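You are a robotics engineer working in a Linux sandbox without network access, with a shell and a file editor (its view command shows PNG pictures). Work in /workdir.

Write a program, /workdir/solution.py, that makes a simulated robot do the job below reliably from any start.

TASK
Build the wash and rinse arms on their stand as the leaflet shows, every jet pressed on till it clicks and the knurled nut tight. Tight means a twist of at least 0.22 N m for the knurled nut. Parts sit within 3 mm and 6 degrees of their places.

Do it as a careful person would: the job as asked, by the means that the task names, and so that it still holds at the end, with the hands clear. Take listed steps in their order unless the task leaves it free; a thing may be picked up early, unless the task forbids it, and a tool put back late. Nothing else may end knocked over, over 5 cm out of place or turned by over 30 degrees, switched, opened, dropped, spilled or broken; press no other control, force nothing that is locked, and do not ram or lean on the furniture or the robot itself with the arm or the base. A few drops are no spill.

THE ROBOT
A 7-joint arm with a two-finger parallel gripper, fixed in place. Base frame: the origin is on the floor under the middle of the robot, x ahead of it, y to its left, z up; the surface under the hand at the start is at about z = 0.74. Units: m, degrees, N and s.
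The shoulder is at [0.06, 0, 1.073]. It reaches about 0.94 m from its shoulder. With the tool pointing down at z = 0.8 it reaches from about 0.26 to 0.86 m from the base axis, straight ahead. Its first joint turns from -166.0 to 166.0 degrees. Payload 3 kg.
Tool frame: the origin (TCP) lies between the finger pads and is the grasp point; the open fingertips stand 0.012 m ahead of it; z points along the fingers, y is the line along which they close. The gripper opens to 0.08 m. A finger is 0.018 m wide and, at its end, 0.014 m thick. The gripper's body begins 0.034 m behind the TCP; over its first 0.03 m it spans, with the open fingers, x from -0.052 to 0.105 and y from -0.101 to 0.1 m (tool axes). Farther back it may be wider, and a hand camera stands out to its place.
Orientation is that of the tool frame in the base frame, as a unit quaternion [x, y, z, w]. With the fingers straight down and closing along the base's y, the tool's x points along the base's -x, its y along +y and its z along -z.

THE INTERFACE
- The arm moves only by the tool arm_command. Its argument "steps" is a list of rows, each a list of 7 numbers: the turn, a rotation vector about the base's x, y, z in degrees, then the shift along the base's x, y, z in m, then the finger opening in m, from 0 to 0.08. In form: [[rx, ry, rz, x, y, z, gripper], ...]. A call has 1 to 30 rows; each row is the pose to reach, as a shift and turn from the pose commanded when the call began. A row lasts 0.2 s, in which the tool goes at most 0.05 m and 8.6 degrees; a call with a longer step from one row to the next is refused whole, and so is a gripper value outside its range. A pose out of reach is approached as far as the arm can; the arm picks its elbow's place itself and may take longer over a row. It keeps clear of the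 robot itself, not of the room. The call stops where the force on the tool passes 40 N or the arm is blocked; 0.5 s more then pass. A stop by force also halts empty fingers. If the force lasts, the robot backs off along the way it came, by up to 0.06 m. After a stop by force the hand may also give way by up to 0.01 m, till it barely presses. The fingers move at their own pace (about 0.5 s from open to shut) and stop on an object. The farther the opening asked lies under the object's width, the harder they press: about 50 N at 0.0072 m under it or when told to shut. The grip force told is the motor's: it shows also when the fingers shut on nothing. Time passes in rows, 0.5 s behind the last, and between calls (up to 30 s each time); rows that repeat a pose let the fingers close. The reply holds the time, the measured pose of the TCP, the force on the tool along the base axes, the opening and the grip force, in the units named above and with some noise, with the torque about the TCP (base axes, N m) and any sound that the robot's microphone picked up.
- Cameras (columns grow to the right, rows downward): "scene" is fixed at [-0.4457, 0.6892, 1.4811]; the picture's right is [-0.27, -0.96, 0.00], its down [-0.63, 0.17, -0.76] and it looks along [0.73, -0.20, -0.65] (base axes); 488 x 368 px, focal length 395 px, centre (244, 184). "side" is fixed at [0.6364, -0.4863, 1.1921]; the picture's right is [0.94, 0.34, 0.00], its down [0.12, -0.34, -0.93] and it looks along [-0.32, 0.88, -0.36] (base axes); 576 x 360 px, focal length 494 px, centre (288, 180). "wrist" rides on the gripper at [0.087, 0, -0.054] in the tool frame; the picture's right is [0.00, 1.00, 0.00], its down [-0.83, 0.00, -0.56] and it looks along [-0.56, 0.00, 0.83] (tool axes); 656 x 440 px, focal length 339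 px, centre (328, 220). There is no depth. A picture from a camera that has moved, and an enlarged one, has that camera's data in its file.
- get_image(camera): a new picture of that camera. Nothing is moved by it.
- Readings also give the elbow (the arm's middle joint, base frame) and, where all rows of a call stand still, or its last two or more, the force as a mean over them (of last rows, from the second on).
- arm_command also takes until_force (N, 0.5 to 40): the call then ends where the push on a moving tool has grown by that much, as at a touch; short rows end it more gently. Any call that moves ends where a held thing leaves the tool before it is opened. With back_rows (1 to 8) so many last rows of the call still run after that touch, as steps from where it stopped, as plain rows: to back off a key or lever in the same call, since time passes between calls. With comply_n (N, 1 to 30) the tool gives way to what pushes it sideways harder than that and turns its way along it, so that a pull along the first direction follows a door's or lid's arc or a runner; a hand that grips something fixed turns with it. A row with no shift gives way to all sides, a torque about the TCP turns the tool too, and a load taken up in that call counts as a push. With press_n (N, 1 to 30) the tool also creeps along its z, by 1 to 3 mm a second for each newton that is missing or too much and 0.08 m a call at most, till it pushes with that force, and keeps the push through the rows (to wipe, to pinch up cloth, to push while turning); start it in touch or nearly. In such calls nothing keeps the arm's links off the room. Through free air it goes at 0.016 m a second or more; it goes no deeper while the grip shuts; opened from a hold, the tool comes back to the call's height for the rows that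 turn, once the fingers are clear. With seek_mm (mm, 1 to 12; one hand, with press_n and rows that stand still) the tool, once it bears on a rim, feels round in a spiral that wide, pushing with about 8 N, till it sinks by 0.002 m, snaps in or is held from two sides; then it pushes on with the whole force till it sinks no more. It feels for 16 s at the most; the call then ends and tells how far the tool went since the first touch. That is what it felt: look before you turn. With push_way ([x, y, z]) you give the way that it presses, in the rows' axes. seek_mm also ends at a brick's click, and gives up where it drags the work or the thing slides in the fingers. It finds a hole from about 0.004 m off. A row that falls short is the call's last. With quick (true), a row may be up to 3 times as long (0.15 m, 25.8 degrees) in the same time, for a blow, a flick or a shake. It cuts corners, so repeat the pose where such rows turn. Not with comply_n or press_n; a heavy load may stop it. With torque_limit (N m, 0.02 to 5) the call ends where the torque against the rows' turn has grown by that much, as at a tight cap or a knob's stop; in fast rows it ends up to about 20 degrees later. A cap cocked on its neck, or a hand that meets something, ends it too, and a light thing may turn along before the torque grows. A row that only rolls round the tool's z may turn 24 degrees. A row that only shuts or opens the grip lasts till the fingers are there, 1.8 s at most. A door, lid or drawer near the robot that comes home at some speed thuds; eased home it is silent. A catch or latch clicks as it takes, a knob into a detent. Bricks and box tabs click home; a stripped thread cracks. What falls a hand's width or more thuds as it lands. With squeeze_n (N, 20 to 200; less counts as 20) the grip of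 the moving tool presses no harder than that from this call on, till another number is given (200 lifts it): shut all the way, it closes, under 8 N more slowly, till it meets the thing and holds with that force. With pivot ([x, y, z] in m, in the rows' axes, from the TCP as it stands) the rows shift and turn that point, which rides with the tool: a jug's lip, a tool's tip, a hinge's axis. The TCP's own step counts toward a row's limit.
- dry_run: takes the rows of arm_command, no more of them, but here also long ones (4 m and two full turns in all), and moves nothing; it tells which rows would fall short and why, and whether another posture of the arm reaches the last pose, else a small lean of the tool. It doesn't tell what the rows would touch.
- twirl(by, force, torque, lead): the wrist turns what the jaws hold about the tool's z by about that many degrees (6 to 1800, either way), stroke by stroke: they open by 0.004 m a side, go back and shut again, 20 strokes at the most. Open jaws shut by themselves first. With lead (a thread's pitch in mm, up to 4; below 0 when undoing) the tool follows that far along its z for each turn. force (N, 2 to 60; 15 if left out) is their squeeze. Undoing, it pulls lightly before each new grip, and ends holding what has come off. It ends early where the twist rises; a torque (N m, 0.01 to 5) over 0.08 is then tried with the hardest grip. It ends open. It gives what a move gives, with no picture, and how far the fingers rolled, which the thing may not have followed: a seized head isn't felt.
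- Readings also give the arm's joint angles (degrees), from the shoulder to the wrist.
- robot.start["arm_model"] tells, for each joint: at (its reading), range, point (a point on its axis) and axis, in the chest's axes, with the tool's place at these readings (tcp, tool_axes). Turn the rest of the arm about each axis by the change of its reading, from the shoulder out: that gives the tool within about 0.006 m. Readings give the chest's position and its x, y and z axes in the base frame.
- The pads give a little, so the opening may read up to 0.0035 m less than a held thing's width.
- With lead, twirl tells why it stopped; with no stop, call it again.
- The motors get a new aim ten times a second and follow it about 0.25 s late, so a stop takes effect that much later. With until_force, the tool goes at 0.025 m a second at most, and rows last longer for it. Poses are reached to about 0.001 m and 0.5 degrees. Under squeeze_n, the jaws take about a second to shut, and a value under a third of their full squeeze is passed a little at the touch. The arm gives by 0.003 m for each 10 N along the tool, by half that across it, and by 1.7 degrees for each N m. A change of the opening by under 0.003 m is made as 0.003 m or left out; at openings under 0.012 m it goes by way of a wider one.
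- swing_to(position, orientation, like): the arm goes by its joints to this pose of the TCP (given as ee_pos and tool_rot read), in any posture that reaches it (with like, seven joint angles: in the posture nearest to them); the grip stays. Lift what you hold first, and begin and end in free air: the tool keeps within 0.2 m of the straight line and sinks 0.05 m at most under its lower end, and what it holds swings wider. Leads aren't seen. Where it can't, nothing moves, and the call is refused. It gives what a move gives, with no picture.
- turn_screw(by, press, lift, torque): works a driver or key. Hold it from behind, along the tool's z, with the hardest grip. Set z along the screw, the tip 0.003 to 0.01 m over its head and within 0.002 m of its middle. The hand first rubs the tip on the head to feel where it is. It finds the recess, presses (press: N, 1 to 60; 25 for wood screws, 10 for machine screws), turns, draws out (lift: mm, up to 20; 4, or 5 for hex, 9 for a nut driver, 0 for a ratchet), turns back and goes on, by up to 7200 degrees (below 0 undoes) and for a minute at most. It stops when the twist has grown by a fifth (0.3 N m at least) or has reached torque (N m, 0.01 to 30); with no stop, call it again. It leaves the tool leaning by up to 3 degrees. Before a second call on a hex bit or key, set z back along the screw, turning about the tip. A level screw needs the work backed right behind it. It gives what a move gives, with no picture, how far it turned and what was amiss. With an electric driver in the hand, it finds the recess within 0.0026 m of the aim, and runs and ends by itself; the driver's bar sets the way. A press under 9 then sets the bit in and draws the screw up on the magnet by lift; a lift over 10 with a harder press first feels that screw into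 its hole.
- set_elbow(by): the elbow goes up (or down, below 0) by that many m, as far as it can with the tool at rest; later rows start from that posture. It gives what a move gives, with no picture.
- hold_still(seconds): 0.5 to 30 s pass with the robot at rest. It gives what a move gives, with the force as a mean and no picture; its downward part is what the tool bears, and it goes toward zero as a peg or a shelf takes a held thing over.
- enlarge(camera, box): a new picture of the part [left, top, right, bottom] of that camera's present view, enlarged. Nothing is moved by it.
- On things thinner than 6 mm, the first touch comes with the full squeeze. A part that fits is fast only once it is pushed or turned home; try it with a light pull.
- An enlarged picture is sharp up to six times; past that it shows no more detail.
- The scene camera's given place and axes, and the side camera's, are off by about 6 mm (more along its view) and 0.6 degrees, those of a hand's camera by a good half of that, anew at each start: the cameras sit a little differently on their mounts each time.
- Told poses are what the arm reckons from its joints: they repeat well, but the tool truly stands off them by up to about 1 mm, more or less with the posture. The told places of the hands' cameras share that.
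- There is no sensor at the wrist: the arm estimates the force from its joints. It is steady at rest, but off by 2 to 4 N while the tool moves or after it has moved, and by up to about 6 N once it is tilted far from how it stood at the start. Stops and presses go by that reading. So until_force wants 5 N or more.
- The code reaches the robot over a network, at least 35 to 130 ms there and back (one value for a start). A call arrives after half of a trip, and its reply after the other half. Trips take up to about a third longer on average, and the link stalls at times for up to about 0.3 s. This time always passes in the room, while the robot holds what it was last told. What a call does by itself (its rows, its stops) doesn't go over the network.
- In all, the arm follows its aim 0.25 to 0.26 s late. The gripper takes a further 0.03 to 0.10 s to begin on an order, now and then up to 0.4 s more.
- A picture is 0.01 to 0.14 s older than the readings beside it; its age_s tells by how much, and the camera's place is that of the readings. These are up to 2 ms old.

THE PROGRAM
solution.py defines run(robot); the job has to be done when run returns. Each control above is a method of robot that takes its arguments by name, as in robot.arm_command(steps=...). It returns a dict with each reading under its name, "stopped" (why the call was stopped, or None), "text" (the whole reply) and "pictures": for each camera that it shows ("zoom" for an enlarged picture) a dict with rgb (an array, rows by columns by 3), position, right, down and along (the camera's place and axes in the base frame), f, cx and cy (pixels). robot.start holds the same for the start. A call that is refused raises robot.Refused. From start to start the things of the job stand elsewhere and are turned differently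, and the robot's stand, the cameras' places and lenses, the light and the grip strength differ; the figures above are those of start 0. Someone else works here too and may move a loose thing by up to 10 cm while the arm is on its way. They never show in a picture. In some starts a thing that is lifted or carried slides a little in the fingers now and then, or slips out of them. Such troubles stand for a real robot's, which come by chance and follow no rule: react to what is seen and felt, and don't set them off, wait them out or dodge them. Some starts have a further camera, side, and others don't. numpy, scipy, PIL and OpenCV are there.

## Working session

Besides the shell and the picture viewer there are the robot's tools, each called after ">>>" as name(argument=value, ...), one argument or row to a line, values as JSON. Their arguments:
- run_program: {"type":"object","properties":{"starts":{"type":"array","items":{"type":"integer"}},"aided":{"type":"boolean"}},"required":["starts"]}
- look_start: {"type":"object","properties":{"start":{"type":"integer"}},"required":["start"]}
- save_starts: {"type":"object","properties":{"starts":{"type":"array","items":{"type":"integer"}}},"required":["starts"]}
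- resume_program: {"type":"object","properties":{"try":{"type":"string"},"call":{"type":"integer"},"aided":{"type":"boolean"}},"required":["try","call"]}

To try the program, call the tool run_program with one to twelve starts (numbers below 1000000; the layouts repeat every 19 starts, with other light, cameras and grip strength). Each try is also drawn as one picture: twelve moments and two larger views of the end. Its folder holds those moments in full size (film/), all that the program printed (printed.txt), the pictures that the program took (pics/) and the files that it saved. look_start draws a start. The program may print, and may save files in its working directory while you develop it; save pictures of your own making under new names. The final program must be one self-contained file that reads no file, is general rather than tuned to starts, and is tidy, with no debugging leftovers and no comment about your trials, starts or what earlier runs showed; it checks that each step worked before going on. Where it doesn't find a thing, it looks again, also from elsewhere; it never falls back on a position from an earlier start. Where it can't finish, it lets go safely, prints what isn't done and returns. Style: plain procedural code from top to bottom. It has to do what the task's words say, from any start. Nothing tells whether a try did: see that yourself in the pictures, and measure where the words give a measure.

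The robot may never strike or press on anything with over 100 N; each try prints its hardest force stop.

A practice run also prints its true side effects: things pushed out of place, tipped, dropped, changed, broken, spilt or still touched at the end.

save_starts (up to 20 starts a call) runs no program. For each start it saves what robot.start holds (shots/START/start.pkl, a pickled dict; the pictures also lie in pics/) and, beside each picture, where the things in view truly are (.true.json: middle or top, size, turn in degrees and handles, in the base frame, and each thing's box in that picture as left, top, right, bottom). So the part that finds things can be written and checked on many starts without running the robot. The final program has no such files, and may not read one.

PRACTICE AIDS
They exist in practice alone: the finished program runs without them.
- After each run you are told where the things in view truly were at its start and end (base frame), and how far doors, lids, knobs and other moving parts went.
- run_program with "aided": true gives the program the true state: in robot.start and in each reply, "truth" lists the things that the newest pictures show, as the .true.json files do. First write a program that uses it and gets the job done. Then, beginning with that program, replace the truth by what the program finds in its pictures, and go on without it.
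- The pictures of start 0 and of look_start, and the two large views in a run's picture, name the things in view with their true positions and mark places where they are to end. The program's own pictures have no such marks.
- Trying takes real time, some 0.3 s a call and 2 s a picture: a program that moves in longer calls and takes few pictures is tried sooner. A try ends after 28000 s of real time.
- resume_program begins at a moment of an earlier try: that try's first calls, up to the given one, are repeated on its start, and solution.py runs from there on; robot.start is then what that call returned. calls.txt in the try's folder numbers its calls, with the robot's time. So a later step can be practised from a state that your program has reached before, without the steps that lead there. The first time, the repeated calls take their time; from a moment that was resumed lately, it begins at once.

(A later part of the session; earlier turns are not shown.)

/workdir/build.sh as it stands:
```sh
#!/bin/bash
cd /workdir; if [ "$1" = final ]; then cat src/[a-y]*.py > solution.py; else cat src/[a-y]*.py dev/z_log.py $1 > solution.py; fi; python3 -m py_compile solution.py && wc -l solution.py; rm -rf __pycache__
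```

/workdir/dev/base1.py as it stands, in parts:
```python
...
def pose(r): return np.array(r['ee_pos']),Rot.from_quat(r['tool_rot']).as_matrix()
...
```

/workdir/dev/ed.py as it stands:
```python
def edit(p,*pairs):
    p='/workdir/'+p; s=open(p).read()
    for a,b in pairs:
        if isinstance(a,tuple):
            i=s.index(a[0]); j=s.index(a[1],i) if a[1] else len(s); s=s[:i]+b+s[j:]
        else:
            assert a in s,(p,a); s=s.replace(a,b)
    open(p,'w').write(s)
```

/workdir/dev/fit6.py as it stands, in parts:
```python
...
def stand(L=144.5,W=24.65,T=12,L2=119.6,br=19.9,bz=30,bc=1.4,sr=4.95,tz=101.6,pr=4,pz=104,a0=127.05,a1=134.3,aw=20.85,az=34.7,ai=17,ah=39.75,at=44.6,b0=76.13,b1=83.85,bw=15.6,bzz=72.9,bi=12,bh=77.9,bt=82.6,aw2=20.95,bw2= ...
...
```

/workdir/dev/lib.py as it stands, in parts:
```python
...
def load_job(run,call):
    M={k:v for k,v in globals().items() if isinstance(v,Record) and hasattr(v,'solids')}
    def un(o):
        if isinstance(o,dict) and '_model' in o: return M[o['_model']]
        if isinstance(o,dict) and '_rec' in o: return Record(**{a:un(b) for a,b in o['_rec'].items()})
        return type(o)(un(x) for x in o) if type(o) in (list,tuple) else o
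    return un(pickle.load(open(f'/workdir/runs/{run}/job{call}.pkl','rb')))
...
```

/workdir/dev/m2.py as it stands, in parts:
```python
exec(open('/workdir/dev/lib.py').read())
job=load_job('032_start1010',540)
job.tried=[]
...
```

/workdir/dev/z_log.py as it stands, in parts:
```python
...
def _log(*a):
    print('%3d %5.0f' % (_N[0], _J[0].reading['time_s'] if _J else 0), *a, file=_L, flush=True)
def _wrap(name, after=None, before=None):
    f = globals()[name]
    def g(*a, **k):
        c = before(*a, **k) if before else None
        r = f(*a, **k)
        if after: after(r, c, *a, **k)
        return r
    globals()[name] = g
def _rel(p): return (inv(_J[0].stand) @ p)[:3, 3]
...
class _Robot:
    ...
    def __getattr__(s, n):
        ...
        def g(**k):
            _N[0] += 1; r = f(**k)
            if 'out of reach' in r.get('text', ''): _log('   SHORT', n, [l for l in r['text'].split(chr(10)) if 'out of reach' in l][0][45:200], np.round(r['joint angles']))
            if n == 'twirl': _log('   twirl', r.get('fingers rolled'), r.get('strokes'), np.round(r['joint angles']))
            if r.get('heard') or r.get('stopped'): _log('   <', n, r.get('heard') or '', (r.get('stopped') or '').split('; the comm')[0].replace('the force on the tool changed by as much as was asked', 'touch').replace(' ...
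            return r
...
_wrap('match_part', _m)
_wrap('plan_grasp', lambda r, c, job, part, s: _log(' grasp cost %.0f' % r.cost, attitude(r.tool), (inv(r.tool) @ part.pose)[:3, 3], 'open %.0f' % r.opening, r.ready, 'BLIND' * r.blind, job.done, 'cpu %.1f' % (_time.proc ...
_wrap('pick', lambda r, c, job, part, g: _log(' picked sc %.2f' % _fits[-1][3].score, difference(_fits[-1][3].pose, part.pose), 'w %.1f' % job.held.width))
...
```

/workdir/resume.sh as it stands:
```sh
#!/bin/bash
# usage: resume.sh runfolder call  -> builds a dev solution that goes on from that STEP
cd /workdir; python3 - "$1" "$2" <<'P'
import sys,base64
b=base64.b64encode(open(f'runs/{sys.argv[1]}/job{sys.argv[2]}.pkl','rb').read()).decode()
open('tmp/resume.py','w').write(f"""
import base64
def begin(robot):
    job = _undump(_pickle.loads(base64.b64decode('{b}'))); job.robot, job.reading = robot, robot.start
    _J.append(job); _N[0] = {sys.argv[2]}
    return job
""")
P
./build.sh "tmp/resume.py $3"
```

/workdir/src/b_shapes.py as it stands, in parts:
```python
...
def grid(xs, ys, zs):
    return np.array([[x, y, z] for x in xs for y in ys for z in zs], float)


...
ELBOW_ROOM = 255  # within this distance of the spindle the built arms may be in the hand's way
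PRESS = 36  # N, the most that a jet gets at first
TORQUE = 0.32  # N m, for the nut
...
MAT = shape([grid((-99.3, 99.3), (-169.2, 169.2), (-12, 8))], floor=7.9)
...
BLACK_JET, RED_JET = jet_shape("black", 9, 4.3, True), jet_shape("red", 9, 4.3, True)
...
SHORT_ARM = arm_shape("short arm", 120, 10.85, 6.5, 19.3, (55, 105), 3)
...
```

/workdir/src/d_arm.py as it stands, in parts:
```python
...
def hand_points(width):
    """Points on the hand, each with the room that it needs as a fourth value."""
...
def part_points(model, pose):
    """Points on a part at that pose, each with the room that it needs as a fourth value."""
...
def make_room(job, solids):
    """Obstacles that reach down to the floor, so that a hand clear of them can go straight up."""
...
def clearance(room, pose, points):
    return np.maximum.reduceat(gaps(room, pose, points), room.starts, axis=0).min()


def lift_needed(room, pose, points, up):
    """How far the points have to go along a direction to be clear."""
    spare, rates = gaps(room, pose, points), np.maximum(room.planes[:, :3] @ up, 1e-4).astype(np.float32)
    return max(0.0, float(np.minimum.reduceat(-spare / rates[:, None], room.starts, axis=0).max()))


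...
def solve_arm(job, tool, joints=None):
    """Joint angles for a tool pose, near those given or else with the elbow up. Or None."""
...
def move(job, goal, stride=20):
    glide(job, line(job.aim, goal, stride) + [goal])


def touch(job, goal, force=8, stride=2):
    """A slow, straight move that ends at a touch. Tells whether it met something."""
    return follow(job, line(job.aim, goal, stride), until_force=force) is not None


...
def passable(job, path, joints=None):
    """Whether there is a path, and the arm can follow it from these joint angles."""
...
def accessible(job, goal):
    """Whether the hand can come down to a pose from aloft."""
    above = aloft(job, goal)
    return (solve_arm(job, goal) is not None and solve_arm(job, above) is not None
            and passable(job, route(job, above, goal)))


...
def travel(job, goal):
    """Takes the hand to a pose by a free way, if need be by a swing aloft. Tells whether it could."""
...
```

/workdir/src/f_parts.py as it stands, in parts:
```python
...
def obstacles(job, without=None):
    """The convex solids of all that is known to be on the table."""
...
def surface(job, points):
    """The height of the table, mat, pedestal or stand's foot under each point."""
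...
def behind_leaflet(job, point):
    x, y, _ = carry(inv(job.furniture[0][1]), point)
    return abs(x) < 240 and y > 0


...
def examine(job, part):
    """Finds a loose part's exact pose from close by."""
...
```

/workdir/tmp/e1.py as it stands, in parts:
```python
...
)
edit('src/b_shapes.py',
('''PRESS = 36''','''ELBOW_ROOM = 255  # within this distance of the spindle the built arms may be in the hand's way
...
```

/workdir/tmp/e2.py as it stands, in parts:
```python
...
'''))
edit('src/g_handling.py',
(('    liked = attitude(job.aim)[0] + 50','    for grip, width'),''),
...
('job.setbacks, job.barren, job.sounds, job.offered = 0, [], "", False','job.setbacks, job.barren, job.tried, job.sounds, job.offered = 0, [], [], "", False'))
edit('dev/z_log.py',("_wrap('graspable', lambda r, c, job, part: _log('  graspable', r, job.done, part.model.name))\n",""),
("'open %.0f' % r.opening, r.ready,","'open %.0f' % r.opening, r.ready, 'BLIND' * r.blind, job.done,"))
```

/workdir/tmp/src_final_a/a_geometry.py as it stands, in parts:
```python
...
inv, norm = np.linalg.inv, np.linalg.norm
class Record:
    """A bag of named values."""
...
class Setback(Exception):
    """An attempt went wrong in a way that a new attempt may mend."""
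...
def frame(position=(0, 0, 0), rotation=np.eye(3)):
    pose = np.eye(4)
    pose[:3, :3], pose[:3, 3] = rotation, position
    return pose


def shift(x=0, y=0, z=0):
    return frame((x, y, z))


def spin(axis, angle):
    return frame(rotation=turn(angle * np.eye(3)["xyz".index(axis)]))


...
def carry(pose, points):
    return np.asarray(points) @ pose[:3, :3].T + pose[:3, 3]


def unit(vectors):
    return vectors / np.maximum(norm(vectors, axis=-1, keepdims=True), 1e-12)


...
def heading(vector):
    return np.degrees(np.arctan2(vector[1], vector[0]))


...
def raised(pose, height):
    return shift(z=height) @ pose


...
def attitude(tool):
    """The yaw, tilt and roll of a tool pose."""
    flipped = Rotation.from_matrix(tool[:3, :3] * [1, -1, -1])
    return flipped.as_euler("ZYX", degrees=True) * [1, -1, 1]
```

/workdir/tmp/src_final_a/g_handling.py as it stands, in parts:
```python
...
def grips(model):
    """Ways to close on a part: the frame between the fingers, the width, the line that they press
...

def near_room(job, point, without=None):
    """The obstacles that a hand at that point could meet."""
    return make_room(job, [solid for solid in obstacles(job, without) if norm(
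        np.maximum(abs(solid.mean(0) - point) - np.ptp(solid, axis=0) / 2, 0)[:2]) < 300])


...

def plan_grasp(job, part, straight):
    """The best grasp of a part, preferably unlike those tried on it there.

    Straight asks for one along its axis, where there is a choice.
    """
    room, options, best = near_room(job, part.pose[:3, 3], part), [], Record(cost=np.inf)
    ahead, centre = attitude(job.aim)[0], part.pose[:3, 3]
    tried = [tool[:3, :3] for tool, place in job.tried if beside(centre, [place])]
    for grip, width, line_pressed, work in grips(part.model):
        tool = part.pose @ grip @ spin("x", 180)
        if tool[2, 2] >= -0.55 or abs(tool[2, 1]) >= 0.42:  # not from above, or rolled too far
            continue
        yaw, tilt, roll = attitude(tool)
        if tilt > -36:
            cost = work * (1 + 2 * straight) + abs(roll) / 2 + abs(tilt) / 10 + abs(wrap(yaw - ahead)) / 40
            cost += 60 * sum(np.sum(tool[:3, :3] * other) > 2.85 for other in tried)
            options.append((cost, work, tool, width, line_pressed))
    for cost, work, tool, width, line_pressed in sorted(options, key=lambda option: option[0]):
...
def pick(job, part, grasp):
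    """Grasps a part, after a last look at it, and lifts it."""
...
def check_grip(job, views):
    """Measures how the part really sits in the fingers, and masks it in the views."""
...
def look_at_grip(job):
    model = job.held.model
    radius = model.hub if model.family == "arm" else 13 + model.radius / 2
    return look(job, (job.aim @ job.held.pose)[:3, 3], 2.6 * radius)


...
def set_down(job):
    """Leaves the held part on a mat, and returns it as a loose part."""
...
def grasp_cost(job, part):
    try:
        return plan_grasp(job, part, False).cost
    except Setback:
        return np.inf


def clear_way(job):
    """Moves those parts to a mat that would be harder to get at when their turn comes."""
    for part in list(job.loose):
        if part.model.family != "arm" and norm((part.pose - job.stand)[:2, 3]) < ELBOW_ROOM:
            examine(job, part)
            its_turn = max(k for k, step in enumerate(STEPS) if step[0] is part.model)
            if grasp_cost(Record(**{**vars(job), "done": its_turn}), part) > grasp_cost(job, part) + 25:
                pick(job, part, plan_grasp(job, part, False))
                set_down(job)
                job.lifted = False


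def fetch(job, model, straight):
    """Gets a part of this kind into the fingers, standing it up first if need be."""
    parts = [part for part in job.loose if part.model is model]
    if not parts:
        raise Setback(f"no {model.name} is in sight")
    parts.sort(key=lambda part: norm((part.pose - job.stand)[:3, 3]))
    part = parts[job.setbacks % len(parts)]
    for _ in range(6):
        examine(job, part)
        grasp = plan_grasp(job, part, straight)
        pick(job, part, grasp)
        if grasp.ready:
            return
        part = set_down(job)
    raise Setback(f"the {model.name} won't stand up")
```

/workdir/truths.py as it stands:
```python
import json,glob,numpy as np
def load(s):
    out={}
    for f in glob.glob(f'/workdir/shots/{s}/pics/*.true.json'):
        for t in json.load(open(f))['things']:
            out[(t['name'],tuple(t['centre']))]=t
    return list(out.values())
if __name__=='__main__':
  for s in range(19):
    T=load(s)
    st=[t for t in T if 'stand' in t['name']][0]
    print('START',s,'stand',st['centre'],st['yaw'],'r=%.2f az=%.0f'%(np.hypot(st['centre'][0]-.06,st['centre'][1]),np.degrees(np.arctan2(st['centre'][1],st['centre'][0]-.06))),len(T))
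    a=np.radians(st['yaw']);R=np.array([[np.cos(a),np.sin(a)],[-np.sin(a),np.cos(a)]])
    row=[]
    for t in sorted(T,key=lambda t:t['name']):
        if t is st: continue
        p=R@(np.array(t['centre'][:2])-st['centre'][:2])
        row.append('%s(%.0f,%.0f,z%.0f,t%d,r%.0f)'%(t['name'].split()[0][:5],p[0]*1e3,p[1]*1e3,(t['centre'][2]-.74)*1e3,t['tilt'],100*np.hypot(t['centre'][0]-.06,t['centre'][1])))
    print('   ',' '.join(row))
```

```bash
cd /workdir && cp -r src tmp/src_b && python3 - <<'E'
import sys
sys.path.insert(0,'dev')
from ed import edit
edit('src/b_shapes.py',
('''PRESS = 36''','''EASY_REACH = 890  # within this distance of the shoulder the hand can take a part in several ways
PRESS = 36'''))
edit('src/g_handling.py',
('''def near_room(job, point, without=None):
''','''def rake_grips(model):
    """Like grips, for an arm that is to reach far: it's held near one end by a hand that leans back."""
    flank = grid([0], [0], np.linspace(*model.flank, 21))
    sides = [spin("z", yaw) @ shift(-80) for yaw in (0, 180)]
    return [(side @ spin("y", -tilt), 2 * model.radius, carry(side, flank), 2 * (40 - tilt))
            for side in sides for tilt in range(10, 41, 5)]


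def near_room(job, point, without=None):
'''),
('''def plan_grasp(job, part, straight):
''','''def plan_grasp(job, part, straight, ways=grips):
'''),
('''in grips(part.model):
''','''in ways(part.model):
'''),
('''def fetch(job, model, straight):
''','''def plan_sweep(job, part):
    """The tool poses between which the held arm's far end sweeps a part into reach, by the shortest way."""
    held, centre, room = job.held, part.pose[:3, 3], make_room(job, obstacles(job, part))
    rake = np.vstack([hand_points(held.width), part_points(held.model, held.pose)])
    body, foot = part_points(part.model, raised(part.pose, 3)), shift(*centre[:2], job.table + held.model.half)
    for length, yaw, _ in grid(range(40, 201, 20), range(0, 360, 10), [0]):
        moves = [frame(run * spin("z", yaw)[:3, 0]) for run in np.linspace(0, length + 10, 12)]
        if (norm(carry(moves[-2], centre) - job.arm.shoulder) > EASY_REACH
                or any(clearance(room, moved, body) < 0 for moved in moves)):
            continue
        behind = foot @ spin("z", yaw) @ shift(-part.model.radius - held.model.radius - 10)
        for across, along, _ in grid((90, -90), (95, -95), [0]):
            low = behind @ spin("z", across) @ shift(along) @ inv(held.pose)
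            lift = 2 + max(lift_needed(room, moved @ low, rake, (0, 0, 1)) for moved in moves)
            path = [raised(moved @ low, lift) for moved in moves]
            if (job.table + lift < body[:, 2].max() - 9 and passable(job, [raised(path[0], 40)] + path)
                    and accessible(job, raised(path[0], 40))):
                return path[0], path[-1]
    raise Setback(f"the {part.model.name} lies out of reach")


def rake_in(job, part):
    """Draws a part nearer with the short arm, if that isn't built in yet."""
    rake = next((other for other in job.loose if other.model is SHORT_ARM and other is not part), None)
    if rake is None:
        raise Setback(f"the {part.model.name} lies out of reach")
    examine(job, rake)
    pick(job, rake, plan_grasp(job, rake, False, rake_grips))
    check_grip(job, look_at_grip(job))
    start, end = plan_sweep(job, part)
    if not travel(job, raised(start, 40)) or touch(job, start, 10, 4):
        raise Setback(f"the short arm doesn't get behind the {part.model.name}")
    touch(job, end, 10, 4)
    swept = (job.aim - start)[:3, 3]
    part.pose, part.exact = frame(swept - 10 * unit(swept)) @ part.pose, False
    move(job, frame(-5 * unit(swept)) @ job.aim)
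    move(job, raised(job.aim, 40), 10)
    set_down(job)


def fetch(job, model, straight):
'''),
('''standing it up first if need be."""''','''raking it in or standing it up first if need be."""'''),
('''        examine(job, part)
        grasp = plan_grasp(job, part, straight)
''','''        examine(job, part)
        if norm(part.pose[:3, 3] - job.arm.shoulder) > EASY_REACH and grasp_cost(job, part) == np.inf:
            rake_in(job, part)
            continue
        grasp = plan_grasp(job, part, straight)
'''))
edit('dev/z_log.py',
("""_wrap('plan_grasp', lambda r, c, job, part, s: _log(""","""_wrap('plan_sweep', lambda r, c, job, part: _log(' sweep', _rel(r[0]), _rel(r[1]), attitude(r[0]), 'bar', _rel(r[0] @ job.held.pose), 'cpu %.1f' % (_time.process_time() - c)), lambda *a: _time.process_time())
_wrap('plan_grasp', lambda r, c, job, part, s, *a: _log("""),
("""if 'out of reach' in r.get('text', ''):""","""if n != 'set_elbow' and 'out of reach' in r.get('text', ''):"""))
E
cat > dev/m3.py <<'E'
exec(open('/workdir/dev/lib.py').read())
job=load_job('040_start2025',442)
job.reading={'joint angles':[50,10,0,105,0,60,0]}
red=[p for p in job.loose if p.model is RED_JET][0]; arm=[p for p in job.loose if p.model is SHORT_ARM][0]
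red.exact=True
g=plan_grasp(job,arm,False,rake_grips); print(g.cost,attitude(g.tool),(inv(g.tool)@arm.pose)[:3,3],g.blind)
job.loose.remove(arm); job.held=Record(model=SHORT_ARM,pose=inv(g.tool)@arm.pose,width=21)
rel=lambda p:(inv(job.stand)@p)[:3,3]
for x,y in ((-464.5,135),(-520,135),(-560,60),(-600,20),(-420,220),(-330,260),(-300,330),(-480,200),(350,330),(500,250),(600,150),(-640,-40)):
    red.pose=job.stand@shift(x,y,9.5); t=time.time()
    try: a,b=plan_sweep(job,red); print((x,y),'%.0f'%norm(red.pose[:3,3]-job.arm.shoulder),rel(a),rel(b)-rel(a),attitude(a).round(),rel(a@job.held.pose)[2].round(1),'%.1fs'%(time.time()-t))
    except Setback as e: print((x,y),'%.0f'%norm(red.pose[:3,3]-job.arm.shoulder),e,'%.1fs'%(time.time()-t))
E
python3 dev/m3.py
```

```text
34.38891738817325 [-117.44   34.63   -4.31] [60.21  0.   56.68] False
(-464.5, 135) 995 the red jet lies out of reach 3.9s
(-520, 135) 1027 the red jet lies out of reach 3.0s
(-560, 60) 1000 the red jet lies out of reach 6.8s
(-600, 20) 1000 [-616.24 -158.68   26.26] [209.34  16.65  -0.  ] [50. 35. -0.] 14.4 10.1s
(-420, 220) 1038 the red jet lies out of reach 0.3s
(-330, 260) 1030 the red jet lies out of reach 0.1s
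(-300, 330) 1079 the red jet lies out of reach 0.1s
(-480, 200) 1054 the red jet lies out of reach 0.5s
(350, 330) 1035 the red jet lies out of reach 0.1s
(500, 250) 1012 the red jet lies out of reach 3.8s
(600, 150) 975 [421.21 134.96  28.66] [  42.7  -164.55   -0.  ] [-30.  35.  -0.] 16.8 8.4s
(-640, -40) 992 the red jet lies out of reach 10.4s
```

```bash
cd /workdir && cat > dev/m4.py <<'E'
exec(open('/workdir/dev/lib.py').read())
job=load_job('040_start2025',442)
job.reading={'joint angles':[50,10,0,105,0,60,0]}
red=[p for p in job.loose if p.model is RED_JET][0]
# largest horizontal distance of the contact point, by the bar's angle to the radial and the grip
def reach(grip_x,tilt,phi,far=95):
    hp=inv(shift(grip_x)@spin('y',-tilt)@spin('x',180)@shift(z=-7.5))
    s=1 if grip_x<0 else -1
    best=0
    for D in range(850,1150,10):
        base=shift(*job.arm.shoulder[:2],job.table+16.5)@spin('z',60)@shift(D)@spin('z',phi+(0 if s>0 else 180))@shift(-s*far)
        if solve_arm(job,base@inv(hp)) is not None: best=D
    return best
print('phi     ',list(range(-80,81,10)))
for gx,t in ((-80,40),(-80,35),(-105,40),(80,-25),(80,-30),(105,-25),(-105,0)):
    print(gx,t,[reach(gx,t,phi) for phi in range(-80,81,10)])
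print([ (m is MAT,(inv(job.stand)@p)[:3,3].round()) for m,p in job.furniture], carry(inv(job.stand),job.arm.shoulder))
E
python3 dev/m4.py
```

```text
phi      [-80, -70, -60, -50, -40, -30, -20, -10, 0, 10, 20, 30, 40, 50, 60, 70, 80]
-80 40 [0, 0, 890, 940, 990, 1020, 1040, 1060, 1060, 1020, 920, 0, 990, 940, 890, 0, 0]
-80 35 [0, 0, 890, 940, 980, 1010, 1040, 1050, 1060, 1000, 940, 0, 980, 940, 890, 0, 0]
-105 40 [0, 0, 900, 950, 1000, 1040, 1070, 1080, 1090, 1050, 930, 0, 1000, 950, 900, 0, 0]
80 -25 [0, 0, 890, 930, 970, 1000, 1020, 1040, 1040, 1040, 1020, 1000, 970, 930, 890, 0, 0]
80 -30 [0, 0, 890, 940, 980, 1010, 1030, 1050, 1050, 1050, 1030, 1010, 980, 940, 890, 0, 0]
105 -25 [0, 0, 890, 940, 980, 1020, 1050, 1060, 1070, 1060, 1050, 1020, 980, 940, 890, 0, 0]
-105 0 [0, 0, 880, 910, 940, 960, 980, 990, 990, 990, 0, 0, 0, 0, 850, 0, 0]
[(False, array([-14., 242.,   0.])), (False, array([-220.,  139.,   19.])), (True, array([-280.,   13.,    0.])), (True, array([298.,   9.,   0.]))] [  96.8  -620.21  333.49]
```

```bash
cd /workdir && python3 - <<'E'
import re
s=open('src/g_handling.py').read()
a=s.index('def plan_sweep'); b=s.index('def rake_in')
s=s[:a]+'''def plan_sweep(job, part):
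    """The tool poses between which the held arm's far end, moving sideways, draws a part in best."""
    held, centre, room = job.held, part.pose[:3, 3], make_room(job, obstacles(job, part))
    rake = np.vstack([hand_points(held.width), part_points(held.model, held.pose)])
    blade = held.pose @ spin("z", 180 * (held.pose[0, 0] < 0)) @ shift(95, 0, -held.model.half)
    body, outward, options = part_points(part.model, raised(part.pose, 3)), centre - job.arm.shoulder, []
    for yaw in range(0, 360, 5):
        way, length = spin("z", yaw)[:3, 0], 0
        while (length < 240 and norm(outward + length * way) > EASY_REACH and way @ outward < -length
               and clearance(room, frame((length + 10) * way), body) > 0):
            length += 10
        options.append((max(norm(outward + length * way), EASY_REACH) + length / 20, length, way))
    for cost, length, way in sorted(options, key=lambda option: option[0]):
        behind = centre - (part.model.radius + held.model.radius + 10) * way
        across = heading(way) + 90 * np.sign(np.cross(way, outward)[2])
        low = shift(*behind[:2], job.table) @ spin("z", across) @ inv(blade)
        if cost > norm(outward) - 10 or solve_arm(job, raised(low, 10)) is None:
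            continue
        path = [frame(run * way) @ low for run in np.linspace(0, length + 10, 12)]
        lift = 2 + max(lift_needed(room, pose, rake, (0, 0, 1)) for pose in path)
        path = [raised(pose, lift) for pose in [raised(low, 40)] + path]
        if job.table + lift < body[:, 2].max() - 9 and passable(job, path) and accessible(job, path[0]):
            return path[1], path[-1]
    raise Setback(f"the {part.model.name} lies out of reach")


'''+s[b:]
s=s.replace('spin("z", yaw) @ shift(-80) for yaw in (0, 180)]','spin("z", yaw) @ shift(-100) for yaw in (0, 180)]')
open('src/g_handling.py','w').write(s)
E
sed -i 's/(-464.5,135),/(-464.5,135),(-440,100),(-490,160),/' dev/m3.py; sed -i "s/rel(b)-rel(a),/rel(b)-rel(a),'-> %.0f'%norm(red.pose[:3,3]+(b-a)[:3,3]-job.arm.shoulder),/" dev/m3.py; python3 dev/m3.py
```

```text
44.34614083386033 [-117.87   29.65   -4.08] [81.73  0.   61.  ] False
(-464.5, 135) 995 [-513.37  -57.51   20.73] [79.64 -7.6  -0.  ] -> 947 [40. 30. -0.] 8.8 0.6s
(-440, 100) 955 [-521.55  -81.1    20.73] [ 57.83 -15.99  -0.  ] -> 911 [30. 30. -0.] 8.8 0.6s
(-490, 160) 1029 [-521.9   -36.03   20.73] [110.    -0.87  -0.  ] -> 969 [45. 30. -0.] 8.8 0.4s
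(-520, 135) 1027 [-534.7   -63.07   26.16] [139.56  11.1   -0.  ] -> 959 [50. 30. -0.] 14.2 0.4s
(-560, 60) 1000 [-591.9  -136.03   20.73] [179.99  -1.42  -0.  ] -> 891 [45. 30. -0.] 8.8 0.5s
(-600, 20) 1000 [-614.7  -178.07   20.73] [199.37  15.85  -0.  ] -> 885 [50. 30. -0.] 8.8 0.4s
(-420, 220) 1038 [-417.38   21.41   28.73] [187.37  31.51  -0.  ] -> 987 [55. 30. -0.] 16.8 0.6s
(-330, 260) 1030 [-395.46   72.49   28.73] [108.17 -19.96  -0.  ] -> 973 [35. 30. -0.] 16.8 0.3s
(-300, 330) 1079 [-331.9   133.97   28.73] [70.   -0.55 -0.  ] -> 1055 [45. 30. -0.] 16.8 0.4s
(-480, 200) 1054 the red jet lies out of reach 0.5s
(350, 330) 1035 the red jet lies out of reach 0.5s
(500, 250) 1012 [329.32 148.43  28.73] [ 159.18 -192.78   -0.  ] -> 938 [-5. 30. -0.] 16.8 0.7s
(600, 150) 975 [401.41 147.38  28.73] [  24.88 -147.92   -0.  ] -> 878 [-35.  30.  -0.] 16.8 0.5s
(-640, -40) 992 [-637.38 -238.59   20.73] [187.37  31.51  -0.  ] -> 884 [55. 30. -0.] 8.8 0.5s
```

```bash
cd /workdir && cat > dev/m3.py <<'E'
exec(open('/workdir/dev/lib.py').read())
src=open('/workdir/src/g_handling.py').read()
sw=src[src.index('def plan_sweep'):src.index('def rake_in')]
def trial(run,call,gx,tilt,spots):
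    exec(sw.replace('held.pose[0, 0] < 0','held.pose[0, 0] < 0' if gx<0 else 'held.pose[0, 0] > 0').replace('held.pose[0, 0] > 0','held.pose[0, 0] < 0' if gx<0 else 'held.pose[0, 0] > 0'),globals())
    job=load_job(run,call); job.reading={'joint angles':[50,10,0,105,0,60,0]}
    job.loose=[p for p in job.loose if p.model is not SHORT_ARM]
    red=Record(model=RED_JET,pose=np.eye(4),exact=True); job.loose.append(red)
    held=Record(model=SHORT_ARM,pose=inv(shift(gx)@spin('y',-tilt)@spin('x',180)@shift(z=-7.5)),width=21)
    out=[]
    for D,b in spots:
        o=heading(job.stand[:3,3]-job.arm.shoulder)+b
        red.pose=shift(*job.arm.shoulder[:2],job.table+9.5)@spin('z',o)@shift(D)
        red.pose[2,3]=surface(job,red.pose[:3,3])+9.5
        r='X'
        if behind_leaflet(job,red.pose[:3,3]): out.append('-'); continue
        for k in range(4):
            job.held=None
            if norm(red.pose[:3,3]-job.arm.shoulder)<925 or (norm(red.pose[:3,3]-job.arm.shoulder)<960 and grasp_cost(job,red)<np.inf): r=str(k); break
            job.held=held
            try: a,e=plan_sweep(job,red)
            except Setback: break
            s=(e-a)[:3,3]; red.pose=frame(s-10*unit(s))@red.pose
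        out.append(r)
    return ''.join(out)
spots=[(D,b) for D in (920,950,980,1010) for b in (-45,-35,-25,20,28,36,44)]
from multiprocessing import Pool
cases=[(run,call,gx,t,spots) for run,call in (('040_start2025',442),('032_start1010',367)) for gx,t in ((-100,30),(-100,40),(100,-25),(100,-30))]
with Pool(4) as p:
    for c,r in zip(cases,p.starmap(trial,cases)): print(c[:4],' '.join(r[i:i+7] for i in range(0,28,7)))
E
nproc; OMP_NUM_THREADS=1 OPENBLAS_NUM_THREADS=1 timeout 560 python3 dev/m3.py
```

```text
2
('040_start2025', 442, -100, 30) 11XXX11 11XXX11 11XXX11 22XXXX2
('040_start2025', 442, -100, 40) 1XXXX11 1XXXXX1 1XXXXX1 2XXXXX2
('040_start2025', 442, 100, -25) 11XXX11 11XXX11 12XXX11 22XXX22
('040_start2025', 442, 100, -30) 11XXX11 11XXX11 12XXX11 22XXX22
('032_start1010', 367, -100, 30) 11X1111 11XXX11 11XXX11 22XXXX2
('032_start1010', 367, -100, 40) 1XXXX11 1XXXX11 11XXXX1 22XXXX2
('032_start1010', 367, 100, -25) 1111111 11XXX11 1XXXX11 2XXXXXX
('032_start1010', 367, 100, -30) 11X1111 11XXX11 11XXX11 2XXXXX2
```

```bash
cd /workdir && python3 - <<'E'
import sys
sys.path.insert(0,'dev')
from ed import edit
edit('src/g_handling.py',
('''    sides = [spin("z", yaw) @ shift(-100) for yaw in (0, 180)]
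    return [(side @ spin("y", -tilt), 2 * model.radius, carry(side, flank), 2 * (40 - tilt))
            for side in sides for tilt in range(10, 41, 5)]
''','''    sides = [spin("z", yaw) @ shift(100) for yaw in (0, 180)]
    return [(side @ spin("y", back), 2 * model.radius, carry(side, flank), 2 * (25 - back))
            for side in sides for back in range(0, 26, 5)]
'''),
('held.pose[0, 0] < 0','held.pose[0, 0] > 0'))
E
./resume.sh 040_start2025 442
```

```text
1882 solution.py
```

>>> resume_program(
  try="runs/040_start2025",
  call=442,
)

```text
start 2025: the program ran to its end; ended at 1581 s after 613 calls; force stops 0; side effects: none; picture: runs/041_start2025/film.png
truly, at the start (base frame, m): spray arm stand middle [0.427, 0.51, 0.792], turned -44.0 degrees; thrust washer middle [0.368, 0.764, 0.758], turned -45.0 degrees; long wash arm middle [0.205, 0.758, 0.76], turned 49.0 degrees; spacer bush middle [0.778, 0.441, 0.751], turned 139.0 degrees; short rinse arm middle [0.661, 0.167, 0.757], turned 61.0 degrees; thrust washer middle [0.693, 0.438, 0.758], turned -45.0 degrees; black wash jet middle [0.173, 0.641, 0.757], turned -97.0 degrees; black wash jet middle [0.203, 0.545, 0.757], turned -109.0 degrees; black wash jet middle [0.148, 0.549, 0.749], turned -96.0 degrees; black wash jet middle [0.26, 0.612, 0.757], turned 77.0 degrees; black wash jet middle [0.288, 0.635, 0.757], turned 23.0 degrees; black wash jet middle [0.223, 0.673, 0.757], turned 88.0 degrees; red drive jet middle [0.168, 0.846, 0.749], turned 57.0 degrees; red drive jet middle [0.39, 0.804, 0.757], turned -166.0 degrees; blue rinse jet middle [0.557, 0.192, 0.756], turned 53.0 degrees; blue rinse jet middle [0.481, 0.235, 0.756], turned 80.0 degrees
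truly, at the end (base frame, m): spray arm stand middle [0.427, 0.51, 0.792], turned -44.0 degrees; thrust washer middle [0.428, 0.51, 0.772], turned -91.0 degrees; long wash arm middle [0.427, 0.51, 0.787], turned -44.0 degrees; spacer bush middle [0.427, 0.51, 0.802], turned 131.0 degrees; short rinse arm middle [0.427, 0.509, 0.823], turned -134.0 degrees; thrust washer middle [0.427, 0.51, 0.828], turned -87.0 degrees; black wash jet middle [0.346, 0.589, 0.801], turned 118.0 degrees; black wash jet middle [0.508, 0.431, 0.801], turned -113.0 degrees; black wash jet middle [0.37, 0.566, 0.801], turned -164.0 degrees; black wash jet middle [0.484, 0.454, 0.801], turned 91.0 degrees; black wash jet middle [0.461, 0.477, 0.801], turned -27.0 degrees; black wash jet middle [0.393, 0.543, 0.801], turned -55.0 degrees; red drive jet middle [0.321, 0.613, 0.801], turned -70.0 degrees; red drive jet middle [0.533, 0.407, 0.801], turned -111.0 degrees; blue rinse jet middle [0.354, 0.434, 0.835], turned 80.0 degrees; blue rinse jet middle [0.465, 0.549, 0.835], turned 127.0 degrees
Step 10: the part left the fingers
All parts are on, and the nut is tight.
```

```bash
cd /workdir && sed -n '1,/STEP 11/p' runs/041_start2025/log.txt | cut -c1-180 | head -60; tail -1 runs/041_start2025/log.txt
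```

```text
447   605   track False 0.36 2 [-0.7 -0.9  0.  -0.   0.  -0.3]
451   609   swing True [ 37.   1.  18. 116.  -0.  63.   0.] to [ 55.  -7.  -0. 121.  -0.  74.   0.]
452   609 stand found [424.9 509.6 739.4] 0.51
468   633   swing True [  4.   2.  69. 116.  -2.  63.  56.] to [ 73.  10.   1. 104.  -0.  66.  61.]
476   643 survey sho(406,-81) red(-462,130) blu(315,-135) blu(314,-49) blu(325,-93) blu(231,-158) nut(185,-146) was(240,141) bus(296,187)
476   643 STEP 10 red jet [-148.     0.    17.5]
483   656  match red jet 2 False 0.83+0.38 [-464.6  134.6    9.9] lean 0 
483   656 SETBACK the fingers can't get at the red jet
490   669  match short arm 2 False 0.61+0.61 [406.2 -80.4  14. ] lean 10 
490   669  grasp cost 26 [-123.9  -26.8  -11.4] [-86.1  -0.   53. ] open 39 True  9 cpu 0.1
498   679  picked sc 0.46 [-0.1 -0.9 -0.1 -0.  -0.2  0.1] w 21.4
500   679  grip 0.58/0.59 [ 0.5  0.3  0.1  0.5 -0.2 -0.1] d001
500   679  sweep [-513.   -56.4   20.8] [-433.3  -63.9   20.8] [-140.3  -24.6   -0.5] bar [-503.8   42.9    8.6] cpu 0.5
508   700  grip 0.54/0.61 [-2.2  0.   1.6  0.1  0.1 -0. ] d002
508   700  set down [-315.7 -215.8   27.7] [-120.3  -25.     0. ] lean 1 cpu 0.1
510   704  release z27.4 [0.9, 0.3, -0.5] [121.  40. -27. 130.  -2.  -6.  45.]
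518   712  match red jet 2 False 0.82+0.37 [-395.7  128.6    9.9] lean 0 
518   712 SETBACK the fingers can't get at the red jet
524   723  match short arm 2 False 0.58+0.58 [-341.5 -118.2   15. ] lean 1 
524   723  grasp cost 11 [-120.7  -24.9   -1.5] [-90.6   0.   49.8] open 39 True  9 cpu 0.1
532   734    < arm_command  row 5: the held thing left the tool z51.9 [1.1, 0.1, -0.8] 
532   735 SETBACK the part left the fingers
539   744   swing True [128.   1. -37. 116.   1.  63.  31.] to [ 62.   5.   2. 106.  -0.  77.   0.]
540   744 stand found [424.9 509.5 739.5] 0.50
543   748   track False 0.36 2 [ 0.3 -0.1 -0.  -0.   0.  -0. ]
547   752   swing True [ 55.   1.  -0. 116.   0.  63.  -0.] to [ 54.  -7.   0. 120.   0.  74.   0.]
548   752 stand found [425.2 509.4 739.4] 0.51
566   778   swing True [-22.  -9.  95. 116.  10.  64.  60.] to [ 31.  10.   2. 104.  -0.  66.  52.]
572   783 survey sho(-343,-119) red(-392,125) blu(315,-134) blu(316,-50) blu(323,-92) blu(231,-156) nut(185,-146) was(240,142) bus(296,184)
572   783 STEP 10 red jet [-148.     0.    17.5]
575   791   track False 0.34 2 [-0.8 -0.2  0.2 -0.  -0.   0. ]
581   798  seated None d003
588   810  match red jet 2 False 0.71+0.30 [-397.2  127.9    9.7] lean 1 
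588   810 SETBACK the fingers can't get at the red jet
594   821  match short arm 2 False 0.56+0.56 [-341.7 -119.9   15.2] lean 1 
594   821  grasp cost 41 [ 60.5 -10.2   1.3] [-98.3   0.   26. ] open 39 True  9 cpu 0.1
602   833  picked sc 0.29 [-0.5  0.5 -0.   0.1 -0.  -0.1] w 21.7
604   833  grip 0.66/0.72 [-0.6  0.1  0.1 -0.1 -0.3  0. ] d004
604   833  sweep [-218.7   38.8   25.6] [-362.9 -165.4   25.6] [-80.1  -9.8   0.3] bar [-302.    97.9   17. ] cpu 0.4
615   860  grip 0.54/0.59 [-0.   0.3 -0.1 -0.6 -0.   0.1] d005
615   860  set down [-258.2 -175.9   23.8] [-80.1 -10.    0. ] lean 1 cpu 0.1
617   864  release z23.0 [1.1, -0.5, -0.2] [ 72.  35.   9. 127. -12.  10.  -9.]
625   873  match red jet 2 False 0.88+0.27 [-537.1  -67.8    9.8] lean 0 
625   873  grasp cost 22 [-64.1 -15.    0.2] [-0.5  0.   5.7] open 34 True  9 cpu 0.9
625   873  grasp cost 52 [-64.1 -15.    0.2] [-0.5  0.   5.7] open 34 True  9 cpu 0.9
633   884  picked sc 0.86 [-0.3  0.1 -0.2 -0.   0.1  0. ] w 16.7
637   890  grip 0.79/0.79 [-0.   0.1 -0.1 -0.   0.4  0. ] d006
639   890   track True 0.41 2 [-0.   0.   0.6 -0.  -0.   0.3]
639   890  seat True 0.41 0.55 0.42 0.37 0.42 [-1.3 -1.3  0.5 -0.1  0.   0.4] d007
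639   890  nipple 0.38 [-0.  0.]
641   894  threaded at [0. 0.] yaw [170.  -16.5  -1.9]
642   896  release z66.8 [-0.7, -0.7, 8.7] [ 94.  44. -26. 104.   2.  32.  83.]
654   912    < arm_command snap  z82.1 [0.9, -2.5, 23.0] 
655   916  press 2/1 5/0 10/1 15/1 20/2 23/3
658   918  seated 0.84 [-0.1  0.1 -0.6 -1.4  1.   0. ] d008
658   918 STEP 11 bush [ 0.  0. 62.]
1055  1581 END cpu 72
```

```bash
cd /workdir && ls runs/029_start25/job5*.pkl && python3 - <<'E'
exec(open('/workdir/dev/lib.py').read())
a=load_job('029_start25',503); b=load_job('040_start2025',442)
print(set(vars(a))^set(vars(b)), a.done, a.setbacks, [ (k, set(vars(getattr(a,k)))^set(vars(getattr(b,k)))) for k in ('arm',)])
E
cat > tmp/extra.py <<'E'
_b = begin
def begin(robot):
    job = _b(robot)
    job.lifted = getattr(job, 'lifted', True)
    return job
E
./resume.sh 029_start25 503 tmp/extra.py
```

```text
runs/029_start25/job503.pkl
runs/029_start25/job546.pkl
runs/029_start25/job585.pkl
set() 7 1 [('arm', {'shoulder'})]
1887 solution.py
```

>>> resume_program(
  try="runs/029_start25",
  call=503,
)

```text
start 25: the program ran to its end; ended at 722 s after 2 calls; force stops 0; side effects: none; picture: runs/042_start25/film.png
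truly, at the start (base frame, m): spray arm stand middle [0.605, 0.152, 0.792], turned -92.0 degrees; thrust washer middle [0.75, 0.38, 0.758], turned -90.0 degrees; long wash arm middle [0.625, 0.502, 0.76], turned 0.0 degrees; spacer bush middle [0.685, -0.059, 0.759], turned -66.0 degrees; short rinse arm middle [0.609, -0.194, 0.758], turned -4.0 degrees; thrust washer middle [0.742, -0.081, 0.758], turned -94.0 degrees; black wash jet middle [0.714, 0.317, 0.749], turned -179.0 degrees; black wash jet middle [0.605, 0.345, 0.757], turned -151.0 degrees; black wash jet middle [0.428, 0.354, 0.749], turned 113.0 degrees; black wash jet middle [0.619, 0.552, 0.749], turned 135.0 degrees; black wash jet middle [0.53, 0.376, 0.757], turned 73.0 degrees; black wash jet middle [0.506, 0.33, 0.749], turned 106.0 degrees; red drive jet middle [0.682, 0.609, 0.749], turned -6.0 degrees; red drive jet middle [0.84, 0.377, 0.749], turned -5.0 degrees; blue rinse jet middle [0.581, -0.019, 0.749], turned 119.0 degrees; blue rinse jet middle [0.575, -0.123, 0.756], turned -76.0 degrees
truly, at the end (base frame, m): spray arm stand middle [0.605, 0.152, 0.792], turned -92.0 degrees; thrust washer middle [0.75, 0.38, 0.758], turned -90.0 degrees; long wash arm middle [0.605, 0.152, 0.787], turned -91.0 degrees; spacer bush middle [0.685, -0.059, 0.759], turned -66.0 degrees; short rinse arm middle [0.609, -0.194, 0.758], turned -4.0 degrees; thrust washer middle [0.605, 0.152, 0.772], turned -127.0 degrees; black wash jet middle [0.603, 0.072, 0.801], turned 149.0 degrees; black wash jet middle [0.604, 0.105, 0.801], turned -125.0 degrees; black wash jet middle [0.607, 0.232, 0.801], turned -73.0 degrees; black wash jet middle [0.693, 0.719, 0.749], turned 126.0 degrees; black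 wash jet middle [0.606, 0.199, 0.801], turned -73.0 degrees; black wash jet middle [0.602, 0.039, 0.801], turned 100.0 degrees; red drive jet middle [0.682, 0.609, 0.749], turned -6.0 degrees; red drive jet middle [0.84, 0.377, 0.749], turned -5.0 degrees; blue rinse jet middle [0.702, -0.139, 0.757], turned 119.0 degrees; blue rinse jet middle [0.577, -0.124, 0.756], turned -30.0 degrees
t call last):
  File "solution.py", line 1874, in run
    try: _run(_Robot(robot))
         ~~~~^^^^^^^^^^^^^^^
  File "solution.py", line 1766, in run
    find_stand(job)
    ~~~~~~~~~~^^^^^
  File "solution.py", line 970, in find_stand
    if track_stand(job, go_look(job, carry(job.stand, (0, 0, 45)), 280, side, 0, 200)):
                        ~~~~~~~^^^^^^^^^^^^^^^^^^^^^^^^^^^^^^^^^^^^^^^^^^^^^^^^^^^^^^
  File "solution.py", line 1018, in go_look
    tool = viewpoint(job, target, distance + farther, side + aside, tilt + tipped)
  File "solution.py", line 838, in viewpoint
    tool = pointing((0, 0, 0), bearing(job, target) + 180 + side, tilt)
                               ~~~~~~~^^^^^^^^^^^^^
  File "solution.py", line 602, in bearing
    return heading(point - job.arm.shoulder)
                           ^^^^^^^^^^^^^^^^
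AttributeError: 'Record' object has no attribute 'shoulder'
```

```bash
cd /workdir && grep -v -e " swing " -e track runs/042_start25/log.txt | cut -c1-170 | head -40; grep -c SETBACK runs/042_start25/log.txt; tail -1 runs/042_start25/log.txt
```

```text
505   722 Traceback (most recent call last):
  File "solution.py", line 1874, in run
    try: _run(_Robot(robot))
         ~~~~^^^^^^^^^^^^^^^
  File "solution.py", line 1766, in run
    find_stand(job)
    ~~~~~~~~~~^^^^^
  File "solution.py", line 970, in find_stand
                        ~~~~~~~^^^^^^^^^^^^^^^^^^^^^^^^^^^^^^^^^^^^^^^^^^^^^^^^^^^^^^
  File "solution.py", line 1018, in go_look
    tool = viewpoint(job, target, distance + farther, side + aside, tilt + tipped)
  File "solution.py", line 838, in viewpoint
    tool = pointing((0, 0, 0), bearing(job, target) + 180 + side, tilt)
                               ~~~~~~~^^^^^^^^^^^^^
  File "solution.py", line 602, in bearing
    return heading(point - job.arm.shoulder)
                           ^^^^^^^^^^^^^^^^
AttributeError: 'Record' object has no attribute 'shoulder'

505   722 END cpu 1
0
505   722 END cpu 1
```

```bash
cd /workdir && cat > tmp/extra.py <<'E'
_b = begin
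def begin(robot):
    job = _b(robot)
    job.arm.shoulder = carry(job.arm.chest, job.arm.points[0])
    return job
E
./resume.sh 029_start25 503 tmp/extra.py
```

```text
1887 solution.py
```

>>> resume_program(
  try="runs/029_start25",
  call=503,
)

```text
start 25: the program ran to its end; ended at 1621 s after 597 calls; force stops 0; side effects: none; picture: runs/043_start25/film.png
truly, at the start (base frame, m): spray arm stand middle [0.605, 0.152, 0.792], turned -92.0 degrees; thrust washer middle [0.75, 0.38, 0.758], turned -90.0 degrees; long wash arm middle [0.625, 0.502, 0.76], turned 0.0 degrees; spacer bush middle [0.685, -0.059, 0.759], turned -66.0 degrees; short rinse arm middle [0.609, -0.194, 0.758], turned -4.0 degrees; thrust washer middle [0.742, -0.081, 0.758], turned -94.0 degrees; black wash jet middle [0.714, 0.317, 0.749], turned -179.0 degrees; black wash jet middle [0.605, 0.345, 0.757], turned -151.0 degrees; black wash jet middle [0.428, 0.354, 0.749], turned 113.0 degrees; black wash jet middle [0.619, 0.552, 0.749], turned 135.0 degrees; black wash jet middle [0.53, 0.376, 0.757], turned 73.0 degrees; black wash jet middle [0.506, 0.33, 0.749], turned 106.0 degrees; red drive jet middle [0.682, 0.609, 0.749], turned -6.0 degrees; red drive jet middle [0.84, 0.377, 0.749], turned -5.0 degrees; blue rinse jet middle [0.581, -0.019, 0.749], turned 119.0 degrees; blue rinse jet middle [0.575, -0.123, 0.756], turned -76.0 degrees
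truly, at the end (base frame, m): spray arm stand middle [0.605, 0.152, 0.792], turned -92.0 degrees; thrust washer middle [0.75, 0.38, 0.758], turned -90.0 degrees; long wash arm middle [0.605, 0.152, 0.787], turned -91.0 degrees; spacer bush middle [0.685, -0.059, 0.759], turned -66.0 degrees; short rinse arm middle [0.479, -0.184, 0.758], turned -165.0 degrees; black wash jet middle [0.603, 0.072, 0.801], turned 149.0 degrees; black wash jet middle [0.604, 0.105, 0.801], turned -125.0 degrees; black wash jet middle [0.607, 0.232, 0.801], turned -73.0 degrees; black wash jet middle [0.693, 0.719, 0.749], turned 126.0 degrees; black wash jet middle [0.606, 0.199, 0.801], turned -73.0 degrees; black wash jet middle [0.602, 0.039, 0.801], turned 100.0 degrees; red drive jet middle [0.682, 0.609, 0.749], turned -6.0 degrees; red drive jet middle [0.84, 0.377, 0.749], turned -5.0 degrees; blue rinse jet middle [0.702, -0.139, 0.757], turned 119.0 degrees; blue rinse jet middle [0.577, -0.124, 0.756], turned -30.0 degrees; blue rinse jet middle [0.493, -0.119, 0.756], turned 23.0 degrees
Step 8: the black jet lies out of reach
Step 8: the black jet lies out of reach
Step 8: the black jet lies out of reach
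Step 8: the black jet lies out of reach
Step 8: the black jet lies out of reach
Step 8: the black jet lies out of reach
Step 8: the black jet lies out of reach
Step 8: the black jet lies out of reach
Step 8: the black jet lies out of reach
Not done: black jet, red jet, red jet, bush, short arm, blue jet, blue jet, blue jet, blue jet, washer, nut
```

```bash
cd /workdir && sed -n '1,/STEP 9/p' runs/043_start25/log.txt | grep -v -e " swing " -e track | cut -c1-160 | head -40; tail -1 runs/043_start25/log.txt
```

```text
524   747 survey sho(347,14) red(-456,60) red(-230,226) blu(226,-97) blu(272,-105) blu(278,-21) blu(288,105) nut(272,31) bla(-566,72) was(-232,144) bus(208,85)
524   747 STEP 8 black jet [-113.     0.    17.5]
533   763  seated None d001
540   775  match black jet 2 False 0.78+0.06 [-569.4   72.3    8.7] lean 90 
543   780  match black jet 3 False 0.78+0.09 [-569.3   72.2    8.7] lean 90 
543   780 SETBACK the fingers can't get at the black jet
549   791  match short arm 2 False 0.57+0.57 [346.6  13.3  13.7] lean 0 
549   791  grasp cost 18 [ -3.8 -24.9   0.3] [-89.3   0.   52.7] open 39 True  7 cpu 0.2
558   806  picked sc 0.47 [-2.8  0.8  0.2  0.   0.6 -0.1] w 21.5
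560   806  grip 0.55/0.70 [ 2.6  0.3 -1.9 -0.3  0.5 -0. ] d002
560   806 SETBACK the black jet lies out of reach
563   808  grip 0.68/0.67 [-0.  -0.1 -0.  -0.   0.   0.1] d003
563   808  set down [377.  -33.4  25.2] [-163.8  -25.    -0. ] lean 0 cpu 0.1
566   817  release z26.7 [0.8, -0.2, 2.7] [ -47.   35.   26.  128.   66.    3. -110.]
574   827 stand found [603.9 152.1 739.7] 0.57
593   853 survey sho(346,64) red(-456,62) red(-230,224) blu(226,-96) blu(276,-20) blu(288,106) blu(272,-104) nut(272,32) bla(-566,73) was(-234,144) bus(208,88)
593   853 STEP 8 black jet [-113.     0.    17.5]
602   869  seated None d004
609   879  match black jet 2 False 0.78+0.07 [-568.6   71.7    9.2] lean 90 
609   879 SETBACK the fingers can't get at the black jet
615   891  match short arm 2 False 0.58+0.58 [346.5  63.6  14. ] lean 1 
615   891  grasp cost 16 [-163.4  -25.3   -0.7] [-89.1  -0.   52.9] open 39 True  7 cpu 0.1
623   903  picked sc 0.39 [ 1.3  1.   0.1 -0.1 -0.3 -0.4] w 21.5
625   903  grip 0.38/0.41 [ 0.4 -0.4  0.1  0.1  0.1  0.3] d005
625   903 SETBACK the black jet lies out of reach
628   904  grip 0.38/0.64 [-3.  -0.4  1.1  0.  14.5  0. ] d006
628   904  set down [ 375.  -138.8   27.9] [-163.4  -32.    -0. ] lean 7 cpu 0.1
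630   909  release z27.7 [0.2, -0.2, -0.3] [ -48.   25.   18.  139.  107.   17. -154.]
656   948 survey sho(345,-40) red(-456,62) red(-230,226) blu(276,-20) blu(226,-96) blu(272,-104) blu(288,106) nut(270,32) bla(-564,70) was(-234,142) bus(208,88)
656   948 STEP 8 black jet [-113.     0.    17.5]
665   964  seated None d007
672   973  match black jet 2 False 0.73+0.08 [-569.2   71.8    8.8] lean 90 
675   978  match black jet 3 False 0.75+0.09 [-569.2   71.8    8.8] lean 90 
675   978 SETBACK the fingers can't get at the black jet
681   989  match short arm 2 False 0.57+0.57 [345.7 -39.9  13.5] lean 0 
681   989  grasp cost 15 [-165.   -25.    -0.1] [-89.2   0.   52.8] open 39 True  7 cpu 0.1
689  1001  picked sc 0.48 [ 1.9  1.5  0.2  0.  -0.1 -0.1] w 21.5
691  1001  grip 0.58/0.61 [-0.7  0.3 -0.1 -0.1  0.1 -0.2] d008
691  1001 SETBACK the black jet lies out of reach
694  1002  grip 0.62/0.63 [-0.  -0.1 -0.1 -0.   0.   0. ] d009
1100  1621 END cpu 145
```

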